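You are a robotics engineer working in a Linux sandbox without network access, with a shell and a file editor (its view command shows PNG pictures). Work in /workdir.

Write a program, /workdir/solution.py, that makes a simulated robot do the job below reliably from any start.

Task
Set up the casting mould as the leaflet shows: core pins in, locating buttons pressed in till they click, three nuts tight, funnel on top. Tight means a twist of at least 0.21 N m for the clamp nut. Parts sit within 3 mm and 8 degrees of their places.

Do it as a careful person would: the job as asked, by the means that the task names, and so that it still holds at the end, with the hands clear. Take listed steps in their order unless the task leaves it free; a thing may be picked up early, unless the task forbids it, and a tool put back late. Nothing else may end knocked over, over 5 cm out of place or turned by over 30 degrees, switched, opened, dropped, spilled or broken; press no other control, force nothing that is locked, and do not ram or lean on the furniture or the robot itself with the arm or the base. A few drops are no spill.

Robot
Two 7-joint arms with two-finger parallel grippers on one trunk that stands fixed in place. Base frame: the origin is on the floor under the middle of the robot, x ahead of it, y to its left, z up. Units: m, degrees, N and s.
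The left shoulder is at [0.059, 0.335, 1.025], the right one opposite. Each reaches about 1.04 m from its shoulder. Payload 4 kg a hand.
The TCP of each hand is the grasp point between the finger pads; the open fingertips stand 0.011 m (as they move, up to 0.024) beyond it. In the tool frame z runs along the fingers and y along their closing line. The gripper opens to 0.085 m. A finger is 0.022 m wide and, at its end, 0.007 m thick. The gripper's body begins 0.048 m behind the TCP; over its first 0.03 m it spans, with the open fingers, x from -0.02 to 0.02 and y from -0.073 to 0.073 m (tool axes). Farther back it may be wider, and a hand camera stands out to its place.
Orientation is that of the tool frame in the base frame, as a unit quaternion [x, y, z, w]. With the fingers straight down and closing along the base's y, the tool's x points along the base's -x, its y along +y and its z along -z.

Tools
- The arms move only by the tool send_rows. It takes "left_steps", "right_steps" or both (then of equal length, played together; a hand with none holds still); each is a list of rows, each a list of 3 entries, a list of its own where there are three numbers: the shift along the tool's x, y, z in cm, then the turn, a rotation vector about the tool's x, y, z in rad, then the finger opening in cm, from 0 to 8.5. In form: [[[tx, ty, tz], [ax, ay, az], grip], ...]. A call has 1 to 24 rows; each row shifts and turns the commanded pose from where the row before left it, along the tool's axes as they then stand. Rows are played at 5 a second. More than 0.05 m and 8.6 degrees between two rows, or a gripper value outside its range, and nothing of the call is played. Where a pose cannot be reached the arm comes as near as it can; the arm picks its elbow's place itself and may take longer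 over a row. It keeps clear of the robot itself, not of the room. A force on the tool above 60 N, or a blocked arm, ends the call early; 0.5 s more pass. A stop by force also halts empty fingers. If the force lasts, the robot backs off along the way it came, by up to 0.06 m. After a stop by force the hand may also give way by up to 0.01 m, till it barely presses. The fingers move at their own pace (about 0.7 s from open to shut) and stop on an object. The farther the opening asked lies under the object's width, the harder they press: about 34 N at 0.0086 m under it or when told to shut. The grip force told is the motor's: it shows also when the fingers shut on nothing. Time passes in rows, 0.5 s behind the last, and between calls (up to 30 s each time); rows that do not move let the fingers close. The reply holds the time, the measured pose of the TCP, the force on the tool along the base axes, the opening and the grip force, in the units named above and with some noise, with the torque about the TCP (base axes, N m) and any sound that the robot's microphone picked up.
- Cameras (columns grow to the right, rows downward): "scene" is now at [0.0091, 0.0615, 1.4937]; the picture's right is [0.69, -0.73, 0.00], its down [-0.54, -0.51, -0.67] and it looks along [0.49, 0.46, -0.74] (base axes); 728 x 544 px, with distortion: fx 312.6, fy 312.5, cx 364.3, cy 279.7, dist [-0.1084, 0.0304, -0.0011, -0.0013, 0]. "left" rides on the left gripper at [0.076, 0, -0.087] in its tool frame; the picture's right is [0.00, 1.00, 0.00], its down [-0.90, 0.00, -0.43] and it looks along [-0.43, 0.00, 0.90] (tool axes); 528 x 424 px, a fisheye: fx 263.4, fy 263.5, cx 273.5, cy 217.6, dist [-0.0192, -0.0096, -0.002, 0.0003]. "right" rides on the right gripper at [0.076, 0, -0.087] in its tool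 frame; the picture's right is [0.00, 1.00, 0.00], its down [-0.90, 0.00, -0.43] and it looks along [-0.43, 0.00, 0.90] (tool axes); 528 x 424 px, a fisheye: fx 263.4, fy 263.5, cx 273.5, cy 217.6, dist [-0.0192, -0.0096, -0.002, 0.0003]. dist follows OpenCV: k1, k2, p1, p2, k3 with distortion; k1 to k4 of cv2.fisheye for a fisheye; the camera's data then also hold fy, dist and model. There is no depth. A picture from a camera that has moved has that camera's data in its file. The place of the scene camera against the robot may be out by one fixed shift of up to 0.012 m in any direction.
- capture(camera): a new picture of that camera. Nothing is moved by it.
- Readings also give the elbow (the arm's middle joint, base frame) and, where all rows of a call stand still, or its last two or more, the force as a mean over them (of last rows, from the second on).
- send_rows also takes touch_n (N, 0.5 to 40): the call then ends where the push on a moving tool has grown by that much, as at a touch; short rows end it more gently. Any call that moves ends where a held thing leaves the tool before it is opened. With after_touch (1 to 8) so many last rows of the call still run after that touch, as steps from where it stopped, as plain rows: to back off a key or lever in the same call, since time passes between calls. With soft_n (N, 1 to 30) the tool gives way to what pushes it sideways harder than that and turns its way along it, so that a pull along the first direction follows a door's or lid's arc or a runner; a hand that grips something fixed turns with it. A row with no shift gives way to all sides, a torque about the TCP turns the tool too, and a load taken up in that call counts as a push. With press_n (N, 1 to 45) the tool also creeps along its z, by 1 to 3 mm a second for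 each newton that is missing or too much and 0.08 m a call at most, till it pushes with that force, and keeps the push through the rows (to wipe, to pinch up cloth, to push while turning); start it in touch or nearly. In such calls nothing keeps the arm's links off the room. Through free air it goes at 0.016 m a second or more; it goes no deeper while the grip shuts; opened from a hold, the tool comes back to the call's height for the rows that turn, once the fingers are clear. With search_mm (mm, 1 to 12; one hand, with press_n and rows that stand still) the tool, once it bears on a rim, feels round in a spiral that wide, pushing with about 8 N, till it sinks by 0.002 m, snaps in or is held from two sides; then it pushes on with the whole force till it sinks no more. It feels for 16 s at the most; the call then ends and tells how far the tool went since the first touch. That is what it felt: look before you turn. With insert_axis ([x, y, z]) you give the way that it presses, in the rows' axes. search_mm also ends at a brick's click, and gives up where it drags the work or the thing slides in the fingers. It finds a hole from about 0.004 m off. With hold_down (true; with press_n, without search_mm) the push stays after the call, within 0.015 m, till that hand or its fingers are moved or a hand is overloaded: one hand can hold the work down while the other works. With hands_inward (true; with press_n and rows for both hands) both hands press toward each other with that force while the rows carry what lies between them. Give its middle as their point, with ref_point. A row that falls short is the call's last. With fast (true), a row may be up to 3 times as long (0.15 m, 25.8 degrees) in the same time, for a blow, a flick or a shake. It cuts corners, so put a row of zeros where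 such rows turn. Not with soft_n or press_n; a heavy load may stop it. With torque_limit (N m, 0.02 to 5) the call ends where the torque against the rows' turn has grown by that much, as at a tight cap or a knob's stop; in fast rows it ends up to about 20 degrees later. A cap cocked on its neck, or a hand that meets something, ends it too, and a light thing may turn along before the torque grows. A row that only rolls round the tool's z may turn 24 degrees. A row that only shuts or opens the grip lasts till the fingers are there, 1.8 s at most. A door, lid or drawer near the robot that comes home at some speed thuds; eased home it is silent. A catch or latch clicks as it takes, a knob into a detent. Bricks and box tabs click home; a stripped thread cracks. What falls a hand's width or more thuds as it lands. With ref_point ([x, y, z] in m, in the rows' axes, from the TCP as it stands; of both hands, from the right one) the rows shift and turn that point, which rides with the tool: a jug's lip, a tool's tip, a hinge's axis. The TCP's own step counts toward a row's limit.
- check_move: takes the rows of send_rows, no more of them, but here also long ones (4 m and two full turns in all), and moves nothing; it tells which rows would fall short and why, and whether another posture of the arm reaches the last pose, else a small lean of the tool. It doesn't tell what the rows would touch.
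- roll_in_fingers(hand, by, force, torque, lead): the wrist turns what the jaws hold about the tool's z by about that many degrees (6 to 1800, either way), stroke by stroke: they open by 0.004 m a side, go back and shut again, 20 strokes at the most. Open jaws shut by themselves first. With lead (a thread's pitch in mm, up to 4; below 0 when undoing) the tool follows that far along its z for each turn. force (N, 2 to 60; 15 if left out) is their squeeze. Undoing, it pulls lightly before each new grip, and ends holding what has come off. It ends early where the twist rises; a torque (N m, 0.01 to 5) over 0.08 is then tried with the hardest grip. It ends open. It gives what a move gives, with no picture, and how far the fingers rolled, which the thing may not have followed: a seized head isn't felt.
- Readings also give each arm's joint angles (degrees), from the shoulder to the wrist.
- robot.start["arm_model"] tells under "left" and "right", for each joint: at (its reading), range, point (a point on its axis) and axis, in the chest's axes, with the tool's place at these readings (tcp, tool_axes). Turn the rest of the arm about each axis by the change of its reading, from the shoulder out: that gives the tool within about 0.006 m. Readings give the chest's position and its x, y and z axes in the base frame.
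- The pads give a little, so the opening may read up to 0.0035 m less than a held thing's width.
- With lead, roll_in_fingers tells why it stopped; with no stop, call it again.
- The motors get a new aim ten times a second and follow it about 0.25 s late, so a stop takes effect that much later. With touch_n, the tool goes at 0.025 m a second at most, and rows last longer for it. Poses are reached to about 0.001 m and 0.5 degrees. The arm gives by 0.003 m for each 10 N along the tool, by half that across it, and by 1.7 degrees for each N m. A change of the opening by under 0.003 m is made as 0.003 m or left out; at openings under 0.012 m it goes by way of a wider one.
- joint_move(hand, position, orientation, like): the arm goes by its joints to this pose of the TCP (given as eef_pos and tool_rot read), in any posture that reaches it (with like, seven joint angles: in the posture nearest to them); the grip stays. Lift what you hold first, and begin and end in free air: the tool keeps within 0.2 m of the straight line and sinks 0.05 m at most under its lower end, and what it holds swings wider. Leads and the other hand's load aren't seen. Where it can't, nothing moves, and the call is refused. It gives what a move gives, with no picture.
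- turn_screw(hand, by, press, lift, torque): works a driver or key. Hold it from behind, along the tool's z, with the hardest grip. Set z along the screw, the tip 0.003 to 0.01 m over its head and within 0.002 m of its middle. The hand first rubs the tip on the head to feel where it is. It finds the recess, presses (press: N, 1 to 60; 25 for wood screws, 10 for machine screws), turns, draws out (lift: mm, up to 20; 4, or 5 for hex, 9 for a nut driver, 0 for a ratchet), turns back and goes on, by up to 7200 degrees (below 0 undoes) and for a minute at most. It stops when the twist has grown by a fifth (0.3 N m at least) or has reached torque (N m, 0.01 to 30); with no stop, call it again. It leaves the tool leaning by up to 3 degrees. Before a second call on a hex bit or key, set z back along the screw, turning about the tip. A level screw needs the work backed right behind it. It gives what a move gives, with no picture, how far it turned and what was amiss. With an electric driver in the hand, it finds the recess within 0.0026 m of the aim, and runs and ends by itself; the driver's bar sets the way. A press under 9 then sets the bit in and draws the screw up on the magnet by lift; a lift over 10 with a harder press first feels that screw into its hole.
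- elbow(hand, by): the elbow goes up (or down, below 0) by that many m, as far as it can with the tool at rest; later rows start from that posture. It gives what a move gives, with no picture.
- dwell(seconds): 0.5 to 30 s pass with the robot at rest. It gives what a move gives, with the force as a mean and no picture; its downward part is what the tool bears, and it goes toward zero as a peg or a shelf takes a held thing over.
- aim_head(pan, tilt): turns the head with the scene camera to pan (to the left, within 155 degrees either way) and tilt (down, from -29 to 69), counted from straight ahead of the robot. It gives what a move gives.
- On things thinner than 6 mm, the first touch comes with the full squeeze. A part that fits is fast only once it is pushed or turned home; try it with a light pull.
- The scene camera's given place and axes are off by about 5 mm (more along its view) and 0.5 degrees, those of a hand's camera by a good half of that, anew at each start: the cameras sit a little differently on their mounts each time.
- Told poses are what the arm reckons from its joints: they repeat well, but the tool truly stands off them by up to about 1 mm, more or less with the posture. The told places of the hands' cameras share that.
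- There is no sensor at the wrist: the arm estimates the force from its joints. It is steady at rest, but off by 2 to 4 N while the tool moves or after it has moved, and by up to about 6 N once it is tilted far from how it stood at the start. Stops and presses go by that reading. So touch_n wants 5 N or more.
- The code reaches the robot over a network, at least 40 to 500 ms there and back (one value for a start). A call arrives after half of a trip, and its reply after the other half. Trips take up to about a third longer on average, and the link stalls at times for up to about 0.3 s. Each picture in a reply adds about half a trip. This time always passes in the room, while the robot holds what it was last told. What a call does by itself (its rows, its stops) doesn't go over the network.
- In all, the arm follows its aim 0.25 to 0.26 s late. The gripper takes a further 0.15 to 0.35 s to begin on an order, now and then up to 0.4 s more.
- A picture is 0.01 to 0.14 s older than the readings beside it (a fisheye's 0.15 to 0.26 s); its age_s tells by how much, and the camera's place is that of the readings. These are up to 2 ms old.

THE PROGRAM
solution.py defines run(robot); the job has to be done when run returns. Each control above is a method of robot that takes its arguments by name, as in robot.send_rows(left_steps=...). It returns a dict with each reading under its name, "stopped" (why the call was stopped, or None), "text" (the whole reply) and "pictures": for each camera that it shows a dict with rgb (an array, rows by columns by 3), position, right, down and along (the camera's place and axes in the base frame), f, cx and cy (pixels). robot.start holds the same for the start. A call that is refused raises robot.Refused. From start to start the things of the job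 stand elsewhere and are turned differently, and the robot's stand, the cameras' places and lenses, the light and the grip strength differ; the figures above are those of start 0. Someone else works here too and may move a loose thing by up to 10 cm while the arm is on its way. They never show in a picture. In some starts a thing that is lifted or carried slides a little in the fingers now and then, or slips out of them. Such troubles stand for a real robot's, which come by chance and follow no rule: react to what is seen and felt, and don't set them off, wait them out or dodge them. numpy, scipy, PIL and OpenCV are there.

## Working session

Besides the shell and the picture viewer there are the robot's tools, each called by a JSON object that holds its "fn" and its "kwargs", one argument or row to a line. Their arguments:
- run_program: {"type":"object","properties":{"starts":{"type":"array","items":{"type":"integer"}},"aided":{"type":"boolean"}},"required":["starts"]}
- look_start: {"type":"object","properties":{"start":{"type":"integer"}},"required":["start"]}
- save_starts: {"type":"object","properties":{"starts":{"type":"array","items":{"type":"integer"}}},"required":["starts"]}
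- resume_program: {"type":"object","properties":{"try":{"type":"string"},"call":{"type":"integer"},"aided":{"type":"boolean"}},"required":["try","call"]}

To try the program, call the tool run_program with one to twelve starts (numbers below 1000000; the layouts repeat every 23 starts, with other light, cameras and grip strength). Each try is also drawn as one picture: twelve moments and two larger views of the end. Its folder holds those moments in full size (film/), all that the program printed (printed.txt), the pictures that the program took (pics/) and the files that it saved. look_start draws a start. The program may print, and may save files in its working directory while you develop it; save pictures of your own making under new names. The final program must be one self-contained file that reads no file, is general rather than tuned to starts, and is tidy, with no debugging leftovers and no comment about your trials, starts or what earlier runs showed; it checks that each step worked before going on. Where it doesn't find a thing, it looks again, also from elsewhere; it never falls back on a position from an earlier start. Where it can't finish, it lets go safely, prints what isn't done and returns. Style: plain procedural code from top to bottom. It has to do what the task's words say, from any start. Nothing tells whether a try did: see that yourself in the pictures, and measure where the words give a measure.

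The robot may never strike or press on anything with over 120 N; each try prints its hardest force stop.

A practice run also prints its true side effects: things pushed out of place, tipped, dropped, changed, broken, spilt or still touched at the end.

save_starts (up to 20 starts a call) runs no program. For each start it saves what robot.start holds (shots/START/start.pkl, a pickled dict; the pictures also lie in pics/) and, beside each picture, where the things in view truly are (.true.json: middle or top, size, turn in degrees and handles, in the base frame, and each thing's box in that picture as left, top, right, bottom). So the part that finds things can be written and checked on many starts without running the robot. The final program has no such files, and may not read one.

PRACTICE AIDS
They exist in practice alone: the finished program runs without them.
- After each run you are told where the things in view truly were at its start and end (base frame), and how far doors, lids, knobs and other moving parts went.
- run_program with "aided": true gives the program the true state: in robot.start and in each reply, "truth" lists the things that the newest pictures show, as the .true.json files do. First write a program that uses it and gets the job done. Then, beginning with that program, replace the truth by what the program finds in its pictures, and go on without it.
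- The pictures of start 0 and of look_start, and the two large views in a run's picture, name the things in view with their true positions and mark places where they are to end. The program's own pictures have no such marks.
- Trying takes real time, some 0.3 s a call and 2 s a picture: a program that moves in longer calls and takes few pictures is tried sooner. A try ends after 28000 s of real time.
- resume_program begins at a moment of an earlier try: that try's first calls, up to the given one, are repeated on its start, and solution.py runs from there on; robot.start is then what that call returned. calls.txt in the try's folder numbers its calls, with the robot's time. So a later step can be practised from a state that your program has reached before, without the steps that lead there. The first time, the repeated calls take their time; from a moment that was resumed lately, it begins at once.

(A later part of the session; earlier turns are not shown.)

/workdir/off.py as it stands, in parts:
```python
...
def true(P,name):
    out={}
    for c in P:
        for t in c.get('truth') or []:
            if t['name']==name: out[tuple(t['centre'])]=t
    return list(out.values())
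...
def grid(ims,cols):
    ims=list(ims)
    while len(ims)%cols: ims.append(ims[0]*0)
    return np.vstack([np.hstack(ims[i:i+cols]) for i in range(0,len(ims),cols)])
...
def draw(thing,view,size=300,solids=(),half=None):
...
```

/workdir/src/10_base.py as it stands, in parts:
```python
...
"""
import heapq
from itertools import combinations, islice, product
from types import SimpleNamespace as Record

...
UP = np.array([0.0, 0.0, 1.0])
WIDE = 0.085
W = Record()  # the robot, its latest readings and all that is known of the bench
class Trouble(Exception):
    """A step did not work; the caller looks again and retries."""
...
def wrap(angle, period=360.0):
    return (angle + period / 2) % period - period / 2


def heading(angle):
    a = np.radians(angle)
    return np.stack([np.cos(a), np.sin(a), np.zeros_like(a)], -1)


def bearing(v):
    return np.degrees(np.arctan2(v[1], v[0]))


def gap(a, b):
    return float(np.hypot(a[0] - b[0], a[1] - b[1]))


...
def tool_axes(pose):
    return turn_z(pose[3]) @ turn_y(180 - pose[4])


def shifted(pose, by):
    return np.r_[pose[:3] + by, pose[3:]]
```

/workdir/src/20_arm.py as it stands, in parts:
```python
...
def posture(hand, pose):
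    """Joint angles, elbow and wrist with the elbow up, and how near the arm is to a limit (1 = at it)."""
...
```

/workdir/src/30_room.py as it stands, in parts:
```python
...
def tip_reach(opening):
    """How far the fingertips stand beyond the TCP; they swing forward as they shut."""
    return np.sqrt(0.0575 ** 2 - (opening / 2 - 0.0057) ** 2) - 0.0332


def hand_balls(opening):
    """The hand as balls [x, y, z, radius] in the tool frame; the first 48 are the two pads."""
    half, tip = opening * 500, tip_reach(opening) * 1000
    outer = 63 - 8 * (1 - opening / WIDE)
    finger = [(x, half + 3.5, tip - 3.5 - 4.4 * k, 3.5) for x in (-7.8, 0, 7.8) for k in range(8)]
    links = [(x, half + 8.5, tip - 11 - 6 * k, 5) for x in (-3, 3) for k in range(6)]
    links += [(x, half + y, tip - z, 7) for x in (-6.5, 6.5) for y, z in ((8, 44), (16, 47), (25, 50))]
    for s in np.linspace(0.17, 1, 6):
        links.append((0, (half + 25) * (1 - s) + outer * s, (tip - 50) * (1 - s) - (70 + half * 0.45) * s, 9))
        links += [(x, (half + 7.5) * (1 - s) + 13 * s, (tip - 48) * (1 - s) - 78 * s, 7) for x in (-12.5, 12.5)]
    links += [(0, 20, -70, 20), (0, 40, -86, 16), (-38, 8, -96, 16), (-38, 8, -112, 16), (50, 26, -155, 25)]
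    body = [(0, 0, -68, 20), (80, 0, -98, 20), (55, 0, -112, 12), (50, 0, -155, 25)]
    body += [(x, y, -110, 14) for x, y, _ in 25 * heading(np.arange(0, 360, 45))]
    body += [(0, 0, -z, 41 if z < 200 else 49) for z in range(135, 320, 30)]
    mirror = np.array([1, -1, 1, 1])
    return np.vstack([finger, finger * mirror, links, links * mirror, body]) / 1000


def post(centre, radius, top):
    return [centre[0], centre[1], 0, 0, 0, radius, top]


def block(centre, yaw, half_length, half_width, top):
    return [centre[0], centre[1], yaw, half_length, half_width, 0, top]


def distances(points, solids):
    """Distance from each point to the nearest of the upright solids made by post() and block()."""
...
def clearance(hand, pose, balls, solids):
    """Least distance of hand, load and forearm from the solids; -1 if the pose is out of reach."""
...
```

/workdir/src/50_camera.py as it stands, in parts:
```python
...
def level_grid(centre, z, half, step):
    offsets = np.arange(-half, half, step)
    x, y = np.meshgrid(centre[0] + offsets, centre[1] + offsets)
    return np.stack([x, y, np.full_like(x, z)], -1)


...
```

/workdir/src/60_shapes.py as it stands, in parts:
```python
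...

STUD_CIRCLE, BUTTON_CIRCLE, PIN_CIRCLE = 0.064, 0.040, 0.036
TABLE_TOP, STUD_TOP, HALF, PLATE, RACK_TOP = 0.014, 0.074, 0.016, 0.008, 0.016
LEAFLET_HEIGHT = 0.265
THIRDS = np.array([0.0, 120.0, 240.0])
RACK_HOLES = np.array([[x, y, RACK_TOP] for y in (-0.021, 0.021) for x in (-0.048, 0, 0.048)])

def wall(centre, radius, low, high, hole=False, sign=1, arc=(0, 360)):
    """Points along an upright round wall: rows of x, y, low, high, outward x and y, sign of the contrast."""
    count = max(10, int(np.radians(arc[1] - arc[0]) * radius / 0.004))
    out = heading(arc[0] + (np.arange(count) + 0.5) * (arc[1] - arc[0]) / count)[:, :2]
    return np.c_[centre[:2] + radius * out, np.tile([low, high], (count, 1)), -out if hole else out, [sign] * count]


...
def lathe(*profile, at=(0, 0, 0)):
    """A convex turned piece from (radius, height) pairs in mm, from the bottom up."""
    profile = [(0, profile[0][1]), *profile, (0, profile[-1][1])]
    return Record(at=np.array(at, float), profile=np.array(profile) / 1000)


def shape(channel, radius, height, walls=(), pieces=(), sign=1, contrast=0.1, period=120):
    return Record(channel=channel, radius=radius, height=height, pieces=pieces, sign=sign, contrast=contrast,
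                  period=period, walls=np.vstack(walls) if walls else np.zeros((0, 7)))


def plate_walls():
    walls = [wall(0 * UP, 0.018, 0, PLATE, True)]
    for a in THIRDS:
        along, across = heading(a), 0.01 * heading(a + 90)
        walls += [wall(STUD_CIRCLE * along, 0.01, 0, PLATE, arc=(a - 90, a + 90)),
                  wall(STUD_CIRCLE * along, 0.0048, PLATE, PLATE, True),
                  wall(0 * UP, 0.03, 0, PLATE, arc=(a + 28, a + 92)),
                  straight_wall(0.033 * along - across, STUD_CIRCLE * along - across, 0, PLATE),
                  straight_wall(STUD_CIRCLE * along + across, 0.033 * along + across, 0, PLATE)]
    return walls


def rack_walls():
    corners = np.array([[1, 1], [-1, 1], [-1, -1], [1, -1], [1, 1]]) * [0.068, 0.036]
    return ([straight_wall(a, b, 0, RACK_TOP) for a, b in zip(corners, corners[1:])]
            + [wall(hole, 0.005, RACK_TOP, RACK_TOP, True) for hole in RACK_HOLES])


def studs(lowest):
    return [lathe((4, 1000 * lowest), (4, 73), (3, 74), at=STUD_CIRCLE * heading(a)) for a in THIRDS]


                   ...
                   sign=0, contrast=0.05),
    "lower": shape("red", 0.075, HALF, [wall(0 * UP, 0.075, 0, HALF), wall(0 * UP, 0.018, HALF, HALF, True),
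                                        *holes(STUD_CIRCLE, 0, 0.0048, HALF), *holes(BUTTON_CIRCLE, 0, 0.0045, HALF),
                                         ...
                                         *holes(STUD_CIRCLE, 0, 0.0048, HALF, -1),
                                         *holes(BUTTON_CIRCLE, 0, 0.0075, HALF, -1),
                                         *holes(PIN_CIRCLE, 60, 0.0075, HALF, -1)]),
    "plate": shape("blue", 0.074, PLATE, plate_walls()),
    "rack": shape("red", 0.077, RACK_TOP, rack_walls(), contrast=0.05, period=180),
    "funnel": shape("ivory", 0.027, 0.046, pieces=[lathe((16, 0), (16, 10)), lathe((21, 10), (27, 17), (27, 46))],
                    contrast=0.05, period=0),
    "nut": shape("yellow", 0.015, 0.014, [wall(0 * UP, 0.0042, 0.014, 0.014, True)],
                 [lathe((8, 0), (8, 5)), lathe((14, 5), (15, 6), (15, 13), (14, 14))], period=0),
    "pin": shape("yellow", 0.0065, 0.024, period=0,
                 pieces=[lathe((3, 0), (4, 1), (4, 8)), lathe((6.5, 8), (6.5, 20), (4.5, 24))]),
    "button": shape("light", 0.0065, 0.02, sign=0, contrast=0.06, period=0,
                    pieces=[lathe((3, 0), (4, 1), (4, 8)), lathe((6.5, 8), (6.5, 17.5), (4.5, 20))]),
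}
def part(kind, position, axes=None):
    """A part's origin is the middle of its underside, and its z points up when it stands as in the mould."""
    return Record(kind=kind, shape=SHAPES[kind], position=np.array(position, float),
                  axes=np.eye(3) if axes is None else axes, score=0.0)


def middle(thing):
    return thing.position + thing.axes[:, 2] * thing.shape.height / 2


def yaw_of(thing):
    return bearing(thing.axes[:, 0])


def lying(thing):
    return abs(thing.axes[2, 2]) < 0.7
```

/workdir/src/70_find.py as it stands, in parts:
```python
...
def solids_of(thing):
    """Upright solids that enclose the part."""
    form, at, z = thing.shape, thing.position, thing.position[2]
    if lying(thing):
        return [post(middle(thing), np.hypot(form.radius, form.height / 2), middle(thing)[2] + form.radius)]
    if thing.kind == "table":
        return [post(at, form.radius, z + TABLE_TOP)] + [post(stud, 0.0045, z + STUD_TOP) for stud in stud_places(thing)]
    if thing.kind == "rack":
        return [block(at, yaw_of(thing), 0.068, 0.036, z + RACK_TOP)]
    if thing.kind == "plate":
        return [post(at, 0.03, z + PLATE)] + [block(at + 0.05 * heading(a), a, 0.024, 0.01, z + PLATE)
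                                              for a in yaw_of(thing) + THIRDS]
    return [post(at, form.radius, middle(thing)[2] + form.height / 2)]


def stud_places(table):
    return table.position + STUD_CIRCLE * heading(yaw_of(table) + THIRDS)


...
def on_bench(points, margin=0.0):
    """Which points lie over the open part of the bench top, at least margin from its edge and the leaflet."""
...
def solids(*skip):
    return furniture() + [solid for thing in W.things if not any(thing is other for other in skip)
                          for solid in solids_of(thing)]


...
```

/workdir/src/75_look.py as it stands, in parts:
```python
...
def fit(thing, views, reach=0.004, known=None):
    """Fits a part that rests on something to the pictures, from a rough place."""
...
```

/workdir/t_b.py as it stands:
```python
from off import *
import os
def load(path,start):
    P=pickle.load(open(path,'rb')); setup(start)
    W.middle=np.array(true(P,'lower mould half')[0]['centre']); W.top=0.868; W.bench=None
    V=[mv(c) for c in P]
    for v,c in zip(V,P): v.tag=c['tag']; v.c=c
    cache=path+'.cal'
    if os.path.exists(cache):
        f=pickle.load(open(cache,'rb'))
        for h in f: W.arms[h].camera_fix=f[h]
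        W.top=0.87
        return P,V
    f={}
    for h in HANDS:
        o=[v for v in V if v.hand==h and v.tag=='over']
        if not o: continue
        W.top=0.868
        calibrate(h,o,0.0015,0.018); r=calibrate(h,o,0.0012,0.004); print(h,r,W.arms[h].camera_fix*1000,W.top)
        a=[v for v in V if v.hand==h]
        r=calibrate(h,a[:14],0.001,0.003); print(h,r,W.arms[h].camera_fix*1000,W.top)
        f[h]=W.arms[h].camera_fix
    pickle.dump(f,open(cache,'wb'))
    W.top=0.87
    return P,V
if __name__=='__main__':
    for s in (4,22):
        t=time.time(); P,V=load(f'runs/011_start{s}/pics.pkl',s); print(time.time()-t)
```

```bash
cd /workdir && python3 - <<'EOF'
import re
s=open('src/60_shapes.py').read()
s=s.replace("STUD_CIRCLE, BUTTON_CIRCLE, PIN_CIRCLE = 0.064, 0.040, 0.036","STUD_CIRCLE, BUTTON_CIRCLE, PIN_CIRCLE = 0.064, 0.039, 0.0358")
s=s.replace("for x in (-0.048, 0, 0.048)]","for x in (-0.045, 0, 0.045)]")
s=s.replace("[0.068, 0.036]","[0.066, 0.036]").replace("wall(hole, 0.005,","wall(hole, 0.0047,")
s=s.replace("walls = [wall(0 * UP, 0.018, 0, PLATE, True)]","walls = [wall(0 * UP, 0.0182, 0, PLATE, True)]")
s=s.replace("0.01 * heading(a + 90)","0.011 * heading(a + 90)").replace("wall(STUD_CIRCLE * along, 0.01,","wall(STUD_CIRCLE * along, 0.011,").replace("0.0048","0.0045").replace("wall(0 * UP, 0.03, 0","wall(0 * UP, 0.031, 0")
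s=s.replace("wall(0 * UP, 0.018, HALF","wall(0 * UP, 0.0175, HALF").replace("0.0075, HALF","0.0072, HALF").replace('shape("blue", 0.074','shape("blue", 0.075')
s=s.replace("(4, 73), (3, 74)","(4, 70), (3, 74)")
s=s.replace("lathe((16, 0), (16, 10)), lathe((21, 10), (27, 17), (27, 46))","lathe((16, 0), (17, 11)), lathe((20, 11), (27, 21), (27, 46))")
s=s.replace("lathe((8, 0), (8, 5)), lathe((14, 5), (15, 6), (15, 13), (14, 14))","lathe((9, 0), (9, 5)), lathe((14.4, 5), (15, 5.6), (15, 13.4), (14.4, 14))").replace("0.0042, 0.014","0.0039, 0.014")
s=s.replace("lathe((3, 0), (4, 1), (4, 8)), lathe((6.5, 8), (6.5, 20), (4.5, 24))","lathe((3, 0), (4, 2.5), (4, 8)), lathe((6.2, 8), (6.2, 18), (4.3, 24))")
s=s.replace("lathe((3, 0), (4, 1), (4, 8)), lathe((6.5, 8), (6.5, 17.5), (4.5, 20))","lathe((2.8, 0), (3.9, 2), (3.9, 8)), lathe((6.1, 8), (6.1, 14.5), (3.8, 20))")
open('src/60_shapes.py','w').write(s)
EOF
cat > t_c.py <<'EOF'
from t_b import *
ims=[]
for s in (22,4):
    P,V=load(f'runs/011_start{s}/pics.pkl',s)
    for k in ('rack','lower','upper','plate','table','funnel'):
        r=[v for v in V if v.tag==k]; t=time.time()
        T=fit(part(k,np.r_[r[0].c['target'][:2],0.87]),r[:1],0.008,[]); print(k,round(time.time()-t,2),T.position*1000,yaw_of(T))
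        ims.append(draw(T,r[0],390))
cv2.imwrite('v/a.png',grid(ims,4))
EOF
python3 t_c.py
```

```text
rack 0.06 [391.74 400.17 870.  ] 90.20922922487593
lower 0.04 [434.66 560.28 870.  ] 19.969916269756744
upper 0.05 [612.51 570.34 870.  ] 105.0830748290708
plate 0.03 [418.79 729.65 870.  ] 3.0013411842342355
table 0.12 [534.71 390.28 870.  ] 0.10696347145998333
funnel 0.02 [653.33 341.88 870.  ] 6.860036682172317e-14
rack 0.06 [524.9 -30.3 870. ] 44.99362872426071
lower 0.05 [667.19  51.73 870.  ] 94.82732187833827
upper 0.05 [800.53 -66.89 870.  ] 59.81468207388273
plate 0.04 [840.81 160.2  870.  ] 106.23601909296626
table 0.12 [ 617.99 -138.45  870.  ] 74.95667737185586
funnel 0.01 [ 717.38 -356.52  870.  ] 4.0328559072645935e-13
```

View /workdir/v/a.png

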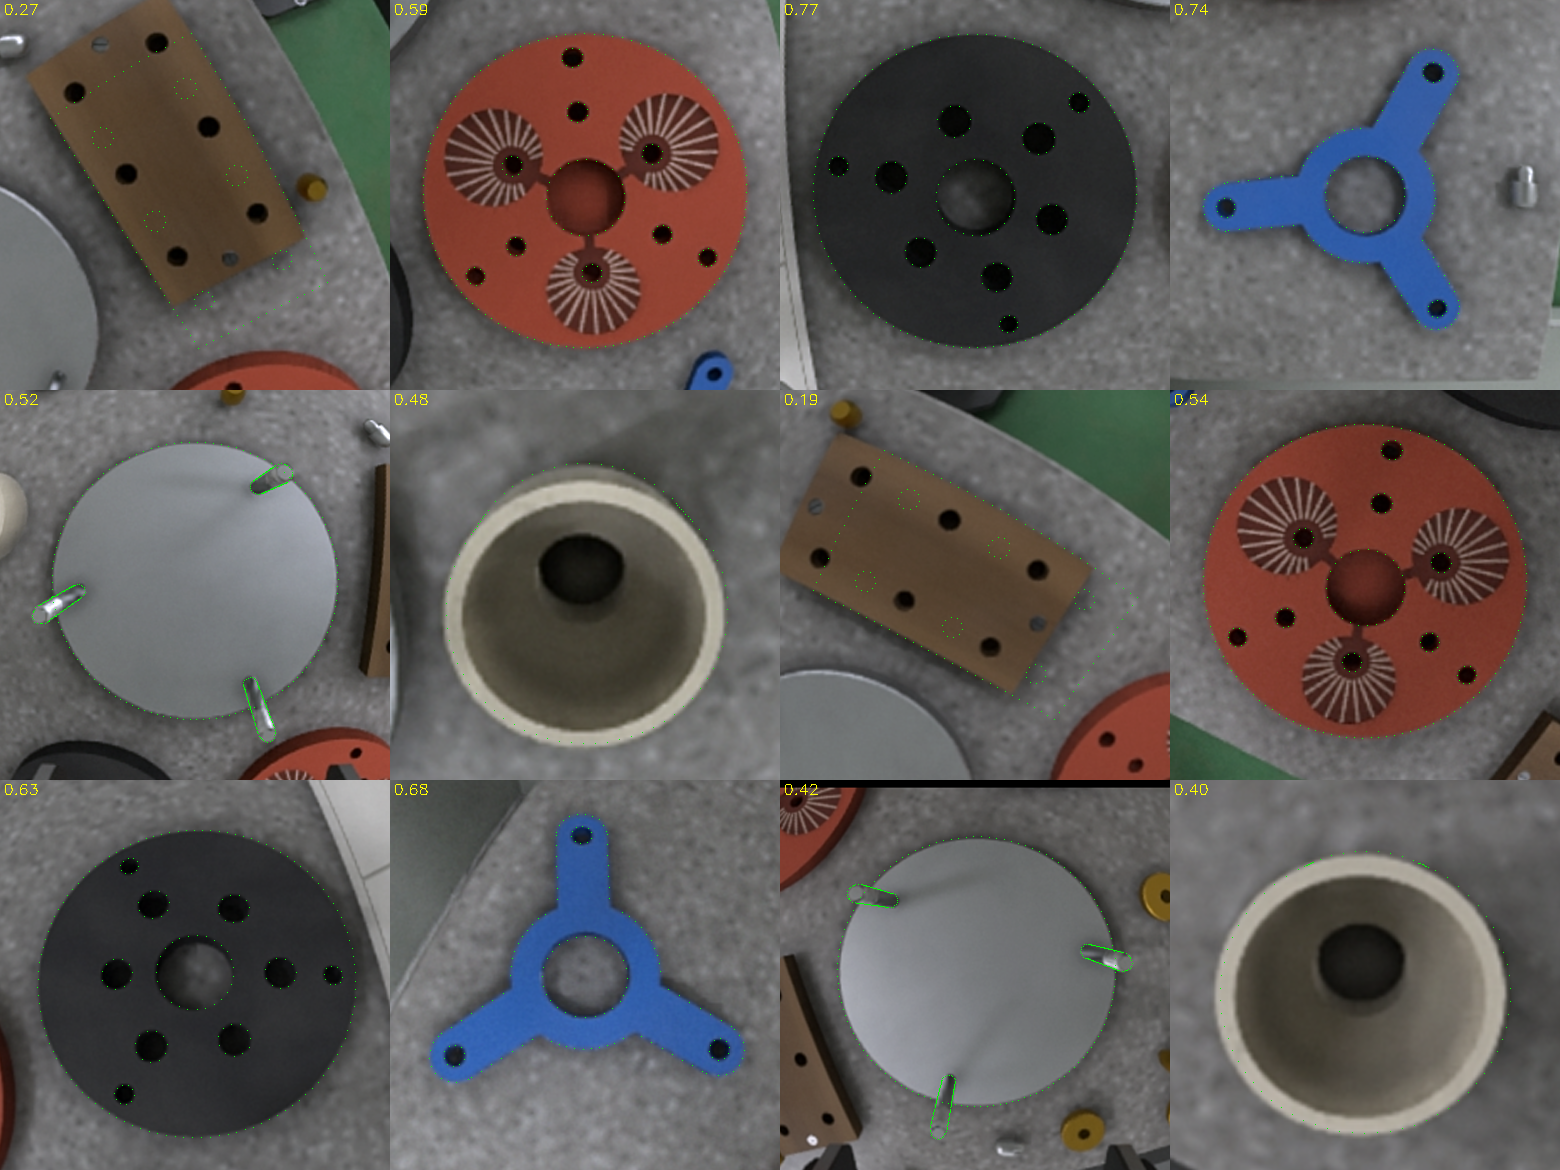

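```bash
cd /workdir && cat > src/80_plan.py <<'EOF'


# ---------------------------------------------------------------- planning a pick and place

PAD = 0.011  # half the width of a finger
# The lowest and the highest level that the pads take, the radius of the hole for one finger, the outer radius.
GRIPS = {"lower": (0.008, HALF, 0.0175, 0.075), "upper": (0.003, HALF, 0.0175, 0.075),
         "plate": (0.001, PLATE, 0.0182, 0.031), "funnel": (0.024, 0.046, 0, 0.027), "nut": (0.003, 0.014, 0, 0.015),
         "pin": (0.0095, 0.019, 0, 0.0065), "button": (0.009, 0.016, 0, 0.0065)}
TILTS = (0, 10, -10, 20, -20, 30, -30, -40, -50, -60)


def grasp(thing, yaw, tilt, side):
    """The hand's pose on an upright part, and the part's width there. side: which finger takes the rim."""
    low, high, hole, radius = GRIPS[thing.kind]
    sine, cosine = np.sin(np.radians(abs(tilt))), np.cos(np.radians(tilt))
    level = low + PAD * sine
    ahead = ((high - level) * sine / cosine + PAD / cosine - PAD * cosine) / 2
    inner = np.sqrt(max(hole ** 2 - (ahead + PAD * cosine) ** 2, 0)) if hole else -radius
    tip = thing.position + level * UP + np.sign(tilt) * ahead * heading(yaw) + side * (radius + inner) / 2 * heading(yaw + 90)
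    return with_tip_at(tip, yaw, tilt, radius - inner), radius - inner


def grasp_lying(thing, turn, lean):
    """The hand's pose on a lying pin or button, with the fingers leaning towards its shank by lean.

    Leaning that way they leave the end of the shank free to stand on. turn: the yaw from the way the shank points.
    """
    along = bearing(-thing.axes[:, 2])
    sine, cosine = np.sin(np.radians(abs(lean))), np.cos(np.radians(lean))
    forward = thing.shape.height / 2 - 0.002 - PAD * cosine if lean > 0 else -0.003 - PAD * cosine * (lean < -15) / 2
    tip = middle(thing) + forward * heading(along) + (0.0008 - thing.shape.radius + PAD * sine) * UP
    return with_tip_at(tip, along + turn, lean if abs(wrap(turn)) < 90 else -lean, 0.013), 0.013


def with_tip_at(tip, yaw, tilt, opening):
    pose = np.r_[tip, yaw, tilt]
    return shifted(pose, -tip_reach(opening) * tool_axes(pose)[:, 2])


def grip_pose(thing, grip):
    if lying(thing):
        return grasp_lying(thing, grip.turn, grip.lean)
    return grasp(thing, grip.turn + (yaw_of(thing) if thing.shape.period else 0), grip.lean, grip.side)


def body_balls(thing):
    """The part as balls [x, y, z, radius] in its own frame."""
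    form = thing.shape
    if form.radius < 0.01:
        return np.array([[0, 0, 0.004, 0.004], [0, 0, 0.014, 0.0065], [0, 0, form.height - 0.006, 0.0065]])
    size = min(form.height / 2, 0.012)
    levels = {size, form.height - size}
    rings = [r for r in np.arange(form.radius - size, 0, -2.5 * size)]
    return np.array([[*(r * heading(a))[:2], z, size] for z in levels for r in rings
                     for a in np.linspace(0, 360, int(3.5 * r / size) + 3, endpoint=False)])


def in_hand(thing, position, axes):
    """The part as it lies in the frame of a tool at that place."""
    held = Record(thing=thing, position=(thing.position - position) @ axes, axes=axes.T @ thing.axes)
    balls = body_balls(thing)
    held.balls = np.c_[balls[:, :3] @ held.axes.T + held.position, balls[:, 3]]
    return held


def upright_pose(held, place, yaw, part_yaw=None):
    """The hand's pose, at about that yaw, that has the held part upright at the place."""
    pose = np.r_[0, 0, 0, yaw, np.degrees(np.arctan2(-held.axes[0, 2], -held.axes[2, 2]))]
    if part_yaw is not None:
        pose[3] += wrap(part_yaw - bearing(tool_axes(pose) @ held.axes[:, 0]), 120)
    return shifted(pose, place - tool_axes(pose) @ held.position)


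def lying_pose(held, place, yaw):
    """The hand's pose that lays the held pin or button on the bench at the place."""
    tilt = wrap(np.degrees(np.arctan2(-held.axes[0, 2], -held.axes[2, 2])) + 90, 180)
    pose, form = np.r_[0, 0, 0, yaw, tilt], held.thing.shape
    return shifted(pose, place + form.radius * UP - tool_axes(pose) @ (held.position + held.axes[:, 2] * form.height / 2))


def rating(hand, pose, opening, rise, around):
    """How awkward it is to come down from rise above to the pose with that opening; None if it cannot be done."""
    strain = posture(hand, pose).strain
    if strain > 0.975:
        return None
    strain = max(strain, posture(hand, shifted(pose, rise * UP)).strain)
    if strain > 0.985:
        return None
    balls = hand_balls(opening)
    over_bench = ((balls[48:, :3] @ tool_axes(pose)[2] + pose[2]) - balls[48:, 3]).min() - W.top
    room = clearance(hand, pose, balls, around)
    if room < 0.0005 or over_bench < 0.003:
        return None
    return 4 * max(strain - 0.88, 0) + 100 * max(0.006 - room, 0) + 10 * max(0.025 - room, 0)


def slack(thing):
    """How much wider than the part the fingers open."""
    return 0.011 if thing.shape.radius < 0.01 else 0.014


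def grips(thing):
    """All the grips that a hand can take on the part, the handiest first."""
    form, found = thing.shape, []
    around = solids(thing)[1:]
    if lying(thing):
        choices = [(turn + skew, lean, 0) for turn in (0, 180) for skew in (0, -20, 20, -40, 40)
                   for lean in (20, 30, 60, 70, 45, 0, -15, -30, -45, -60)]
    elif form.period:
        skews = (0,) if thing.kind == "plate" else (0, -10, 10, -20, 20)
        choices = [(third + 60 + skew - 90 * side, tilt, side) for third in THIRDS for skew in skews
                   for side in (-1, 1) for tilt in TILTS if abs(tilt) <= 30]
    else:
        choices = product(range(0, 360, 15), TILTS, [0])
    for (turn, lean, side), hand in product(choices, W.hands):
        grip = Record(hand=hand, turn=turn, lean=lean, side=side)
        grip.pose, grip.width = grip_pose(thing, grip)
        skew = abs(wrap(turn, 180)) if lying(thing) else 0
        grip.opening = min(grip.width + slack(thing) + 0.0003 * skew, WIDE)
        cost = rating(hand, grip.pose, grip.opening, HOVER, around)
        if cost is not None:
            grip.held = in_hand(thing, grip.pose[:3], tool_axes(grip.pose))
            grip.cost = cost + 0.02 * abs(grip.pose[4]) + 0.02 * skew
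            grip.stands_up = not lying(thing) or (skew == 0 and lean > 0)
            found.append(grip)
    return sorted(found, key=lambda grip: grip.cost)


HOVER = 0.035


def cheapest(options, cost_of):
    """The cheapest of (grip, place, yaw) for grips in order of their cost, trying no more of them than needed."""
    best = None
    for grip, place, yaw in options:
        if best and grip.cost >= best.cost:
            break
        cost = cost_of(grip, place, yaw)
        if cost is not None and (best is None or grip.cost + cost < best.cost):
            best = Record(grip=grip, place=place, yaw=yaw, cost=grip.cost + cost)
    return best


def plan_to_seat(thing, seat, usable):
    """The best way to take the part straight to its seat, or None."""
    around, rated = solids(thing, *supports(seat)) + stud_solids(seat), {}

    def cost_of(grip, place, yaw):
        key = (grip.hand, grip.lean, yaw, grip.turn % 120 if seat.shape.period else 0, grip.side)
        if key not in rated:
            pose = upright_pose(grip.held, place, yaw, yaw_of(seat) if seat.shape.period else None)
            rated[key] = rating(grip.hand, pose, grip.opening, W.top + STUD_TOP + 0.01 - place[2], around)
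        return rated[key]

    limit = {"nut": 0, "button": 10}.get(thing.kind, 40)
    yaws = range(0, 360, 120 if seat.shape.period else 15)
    return cheapest(((grip, seat.position, yaw) for grip in usable if abs(grip.lean) <= limit for yaw in yaws), cost_of)


def supports(seat):
    return [thing for thing in W.things if thing.kind == "table" or (thing.seated and thing.shape.period)]


def stud_solids(seat):
    return [post(stud, 0.0045, W.top + STUD_TOP) for stud in stud_places(the("table"))
            if gap(stud, seat.position) > 0.01]


def the(kind):
    return next(thing for thing in W.things if thing.kind == kind)


def free_spots(thing, hand):
    """Places on the bench where the part can be set down, the roomiest and handiest first."""
    spots = level_grid(W.bench.centre, W.top, 0.45, 0.015).reshape(-1, 3)
    spots = spots[on_bench(spots, max(thing.shape.radius, 0.035))]
    room = distances(spots, solids(thing)[1:]) - thing.shape.radius
    builder = min(W.hands, key=lambda hand: gap(W.arms[hand].shoulder, the("table").position))
    far = [np.linalg.norm((spots - W.arms[h].shoulder)[:, :2], axis=1) for h in (builder, hand)]
    edge = sum(~on_bench(spots, margin) for margin in (0.05, 0.07))
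    cost = (15 * np.maximum(0.045 - room, 0) + 15 * np.maximum(far[0] - 0.62, 0) + 2 * np.maximum(far[1] - 0.62, 0)
            + 0.08 * edge + 0.3 * np.linalg.norm(spots - thing.position, axis=1))
    cost[room < 0.01] = np.inf
    found = []
    while len(found) < 12 and np.isfinite(cost.min()):
        found.append((spots[cost.argmin()], cost.min()))
        cost[np.linalg.norm(spots - found[-1][0], axis=1) < 0.035] = np.inf
    return found


def plan_to_bench(thing, usable, pose_for):
    """The best way to set the part down again where it is handier, or None."""
    around, rated = solids(thing)[1:], {}
    spots = {hand: free_spots(thing, hand) for hand in W.hands}

    def cost_of(grip, spot, yaw):
        key = (grip.hand, grip.lean, round(grip.pose[4]), grip.side, *spot[0], yaw)
        if key not in rated:
            pose = pose_for(grip.held, spot[0], yaw)
            cost = rating(grip.hand, pose, grip.opening, HOVER, around)
            rated[key] = None if cost is None else cost + spot[1] + 0.02 * abs(pose[4]) * lying(thing)
        return rated[key]

    best = cheapest(((grip, spot, yaw) for grip in usable for spot in spots[grip.hand] for yaw in range(0, 360, 20)), cost_of)
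    if best:
        best.place = best.place[0]
    return best


def plan(thing, seat):
    """The next move of the part: to its seat if that can be done, else upright or at least nearer."""
    usable = grips(thing)
    best = None if lying(thing) else plan_to_seat(thing, seat, usable)
    if best:
        best.goal = "seat"
        return best
    best = plan_to_bench(thing, [grip for grip in usable if grip.stands_up], upright_pose)
    if best:
        best.goal = "stand"
        return best
    best = plan_to_bench(thing, usable, lying_pose) if lying(thing) else None
    if best:
        best.goal = "lay"
        return best
    raise Trouble("no hand can take the %s" % thing.kind)


def seat_of(kind, index=0):
    """A part of that kind as it sits in the finished mould."""
    table = the("table")
    circle, first, level = {"lower": (0, 0, 0), "pin": (PIN_CIRCLE, 60, HALF - SHANK), "button": (BUTTON_CIRCLE, 0, HALF - SHANK),
                            "upper": (0, 0, HALF), "plate": (0, 0, 2 * HALF), "nut": (STUD_CIRCLE, 0, 2 * HALF + PLATE),
                            "funnel": (0, 0, 2 * HALF + PLATE - SPIGOT)}[kind]
    place = table.position + circle * heading(yaw_of(table) + first + 120 * index) + (TABLE_TOP + level) * UP
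    return part(kind, place, table.axes)
EOF
python3 - <<'EOF'
s=open('/workdir/src/60_shapes.py').read()
s=s.replace("LEAFLET_HEIGHT = 0.265","SHANK, SPIGOT, LEAFLET_HEIGHT = 0.008, 0.011, 0.265").replace("score=0.0)","score=0.0, seated=False)")
open('/workdir/src/60_shapes.py','w').write(s)
s=open('/workdir/src/70_find.py').read()
s=s.replace("0.068, 0.036, z + RACK_TOP","0.066, 0.036, z + RACK_TOP").replace("[post(at, 0.03, z + PLATE)] + [block(at + 0.05 * heading(a), a, 0.024, 0.01, z + PLATE)","[post(at, 0.031, z + PLATE)] + [block(at + 0.05 * heading(a), a, 0.025, 0.011, z + PLATE)")
open('/workdir/src/70_find.py','w').write(s)
s=open('/workdir/src/30_room.py').read()
s=s.replace("def hand_balls(opening):","@lru_cache(maxsize=None)\ndef hand_balls(opening):")
open('/workdir/src/30_room.py','w').write(s)
s=open('/workdir/src/10_base.py').read()
s=s.replace("import heapq\n","import heapq\nfrom functools import lru_cache\n")
open('/workdir/src/10_base.py','w').write(s)
EOF
ls shots/0 shots/0/pics; cat tab.py | head -40; python3 - <<'EOF'
import json,glob
for s in range(23):
    n={}
    for f in glob.glob(f'/workdir/shots/{s}/pics/*.true.json'):
        d=json.load(open(f))
        d=d if isinstance(d,list) else d.get('things',d)
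        for t in d: n[(t['name'],tuple(t['centre']))]=t
    import collections
    print(s,dict(collections.Counter(k[0][:12] for k in n)))
EOF
```

```text
shots/0:
pics
start.pkl

shots/0/pics:
000_left.json
000_left.png
000_left.true.json
000_right.json
000_right.png
000_right.true.json
000_scene.json
000_scene.png
000_scene.true.json
import json,pickle,glob,numpy as np
for s in range(23):
    d=pickle.load(open(f'shots/{s}/start.pkl','rb'))
    things={}
    for f in glob.glob(f'shots/{s}/pics/*.true.json'):
        for t in json.load(open(f))['things']:
            things[(t['name'],tuple(t['centre']))]=t
    T=[t for t in things.values() if t['name']=='mould table'][0]
    a=np.radians(T['yaw']);R=np.array([[np.cos(a),np.sin(a)],[-np.sin(a),np.cos(a)]])
    loc=lambda p: tuple(int(round(x*1000)) for x in R@(np.array(p[:2])-T['centre'][:2]))
    print('==',s,'T',T['centre'],T['yaw'],'robot',loc([0,0]),'L',d['left_eef_pos'],'R',d['right_eef_pos'],d['head pan, tilt'],d['chest position'][2])
    print('   ',[(t['name'][:9],loc(t['centre']),(t.get('yaw',0)-T['yaw']+180)%360-180) for k,t in sorted(things.items()) if k[0] not in('core pin','clamp nut','locating button','mould table','fan setting','top drawer')])
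    print('    ',' '.join(f"{k[0][:3]}{loc(k[1])}" for k in sorted(things) if k[0] in('core pin','clamp nut','locating button')), set((t['name'][:3],t['tilt']) for k,t in things.items() if k[0] in('core pin','clamp nut','locating button')))
0 {'mould table': 1, 'lower mould ': 1, 'core pin': 3, 'upper mould ': 1, 'clamp plate': 1, 'pouring funn': 1, 'locating but': 3, 'clamp nut': 3, 'fan setting': 1}
1 {'mould table': 1, 'lower mould ': 1, 'core pin': 3, 'upper mould ': 1, 'clamp plate': 1, 'pouring funn': 1, 'locating but': 3, 'clamp nut': 3, 'top drawer': 1, 'leaflet': 1}
2 {'mould table': 1, 'lower mould ': 1, 'core pin': 3, 'upper mould ': 1, 'clamp plate': 1, 'pouring funn': 1, 'locating but': 3, 'clamp nut': 3}
3 {'mould table': 1, 'lower mould ': 1, 'core pin': 3, 'upper mould ': 1, 'clamp plate': 1, 'pouring funn': 1, 'locating but': 3, 'clamp nut': 3}
4 {'mould table': 1, 'lower mould ': 1, 'core pin': 3, 'upper mould ': 1, 'clamp plate': 1, 'pouring funn': 1, 'locating but': 3, 'clamp nut': 3}
5 {'mould table': 1, 'lower mould ': 1, 'core pin': 3, 'upper mould ': 1, 'clamp plate': 1, 'pouring funn': 1, 'locating but': 3, 'clamp nut': 3}
6 {'mould table': 1, 'lower mould ': 1, 'core pin': 3, 'upper mould ': 1, 'clamp plate': 1, 'pouring funn': 1, 'locating but': 3, 'clamp nut': 3, 'fan setting': 1}
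7 {'mould table': 1, 'lower mould ': 1, 'core pin': 3, 'upper mould ': 1, 'clamp plate': 1, 'pouring funn': 1, 'locating but': 3, 'clamp nut': 3, 'fan setting': 1}
8 {'mould table': 1, 'lower mould ': 1, 'core pin': 3, 'upper mould ': 1, 'clamp plate': 1, 'pouring funn': 1, 'locating but': 3, 'clamp nut': 3, 'fan setting': 1}
9 {'mould table': 1, 'lower mould ': 1, 'core pin': 3, 'upper mould ': 1, 'clamp plate': 1, 'pouring funn': 1, 'locating but': 3, 'clamp nut': 3}
10 {'mould table': 1, 'lower mould ': 1, 'core pin': 3, 'upper mould ': 1, 'clamp plate': 1, 'pouring funn': 1, 'locating but': 3, 'clamp nut': 3, 'fan setting': 1}
11 {'mould table': 1, 'lower mould ': 1, 'core pin': 3, 'upper mould ': 1, 'clamp plate': 1, 'pouring funn': 1, 'locating but': 3, 'clamp nut': 3}
12 {'mould table': 1, 'lower mould ': 1, 'core pin': 3, 'upper mould ': 1, 'clamp plate': 1, 'pouring funn': 1, 'locating but': 3, 'clamp nut': 3}
13 {'mould table': 1, 'lower mould ': 1, 'core pin': 3, 'upper mould ': 1, 'clamp plate': 1, 'pouring funn': 1, 'locating but': 3, 'clamp nut': 3}
14 {'mould table': 1, 'lower mould ': 1, 'core pin': 3, 'upper mould ': 1, 'clamp plate': 1, 'pouring funn': 1, 'locating but': 3, 'clamp nut': 3, 'fan setting': 1}
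15 {'mould table': 1, 'lower mould ': 1, 'core pin': 3, 'upper mould ': 1, 'clamp plate': 1, 'pouring funn': 1, 'locating but': 3, 'clamp nut': 3}
16 {'mould table': 1, 'lower mould ': 1, 'core pin': 3, 'upper mould ': 1, 'clamp plate': 1, 'pouring funn': 1, 'locating but': 3, 'clamp nut': 3, 'fan setting': 1}
17 {'mould table': 1, 'lower mould ': 1, 'core pin': 3, 'upper mould ': 1, 'clamp plate': 1, 'pouring funn': 1, 'locating but': 3, 'clamp nut': 3}
18 {'mould table': 1, 'lower mould ': 1, 'core pin': 3, 'upper mould ': 1, 'clamp plate': 1, 'pouring funn': 1, 'locating but': 3, 'clamp nut': 3, 'fan setting': 1}
19 {'mould table': 1, 'lower mould ': 1, 'core pin': 3, 'upper mould ': 1, 'clamp plate': 1, 'pouring funn': 1, 'locating but': 2, 'clamp nut': 3, 'fan setting': 1}
20 {'mould table': 1, 'lower mould ': 1, 'core pin': 3, 'upper mould ': 1, 'clamp plate': 1, 'pouring funn': 1, 'locating but': 2, 'clamp nut': 3, 'fan setting': 1, 'leaflet': 1}
21 {'mould table': 1, 'lower mould ': 1, 'core pin': 3, 'upper mould ': 1, 'clamp plate': 1, 'pouring funn': 1, 'locating but': 3, 'clamp nut': 3}
22 {'mould table': 1, 'lower mould ': 1, 'core pin': 3, 'upper mould ': 1, 'clamp plate': 1, 'pouring funn': 1, 'locating but': 3, 'clamp nut': 3, 'fan setting': 1}
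```

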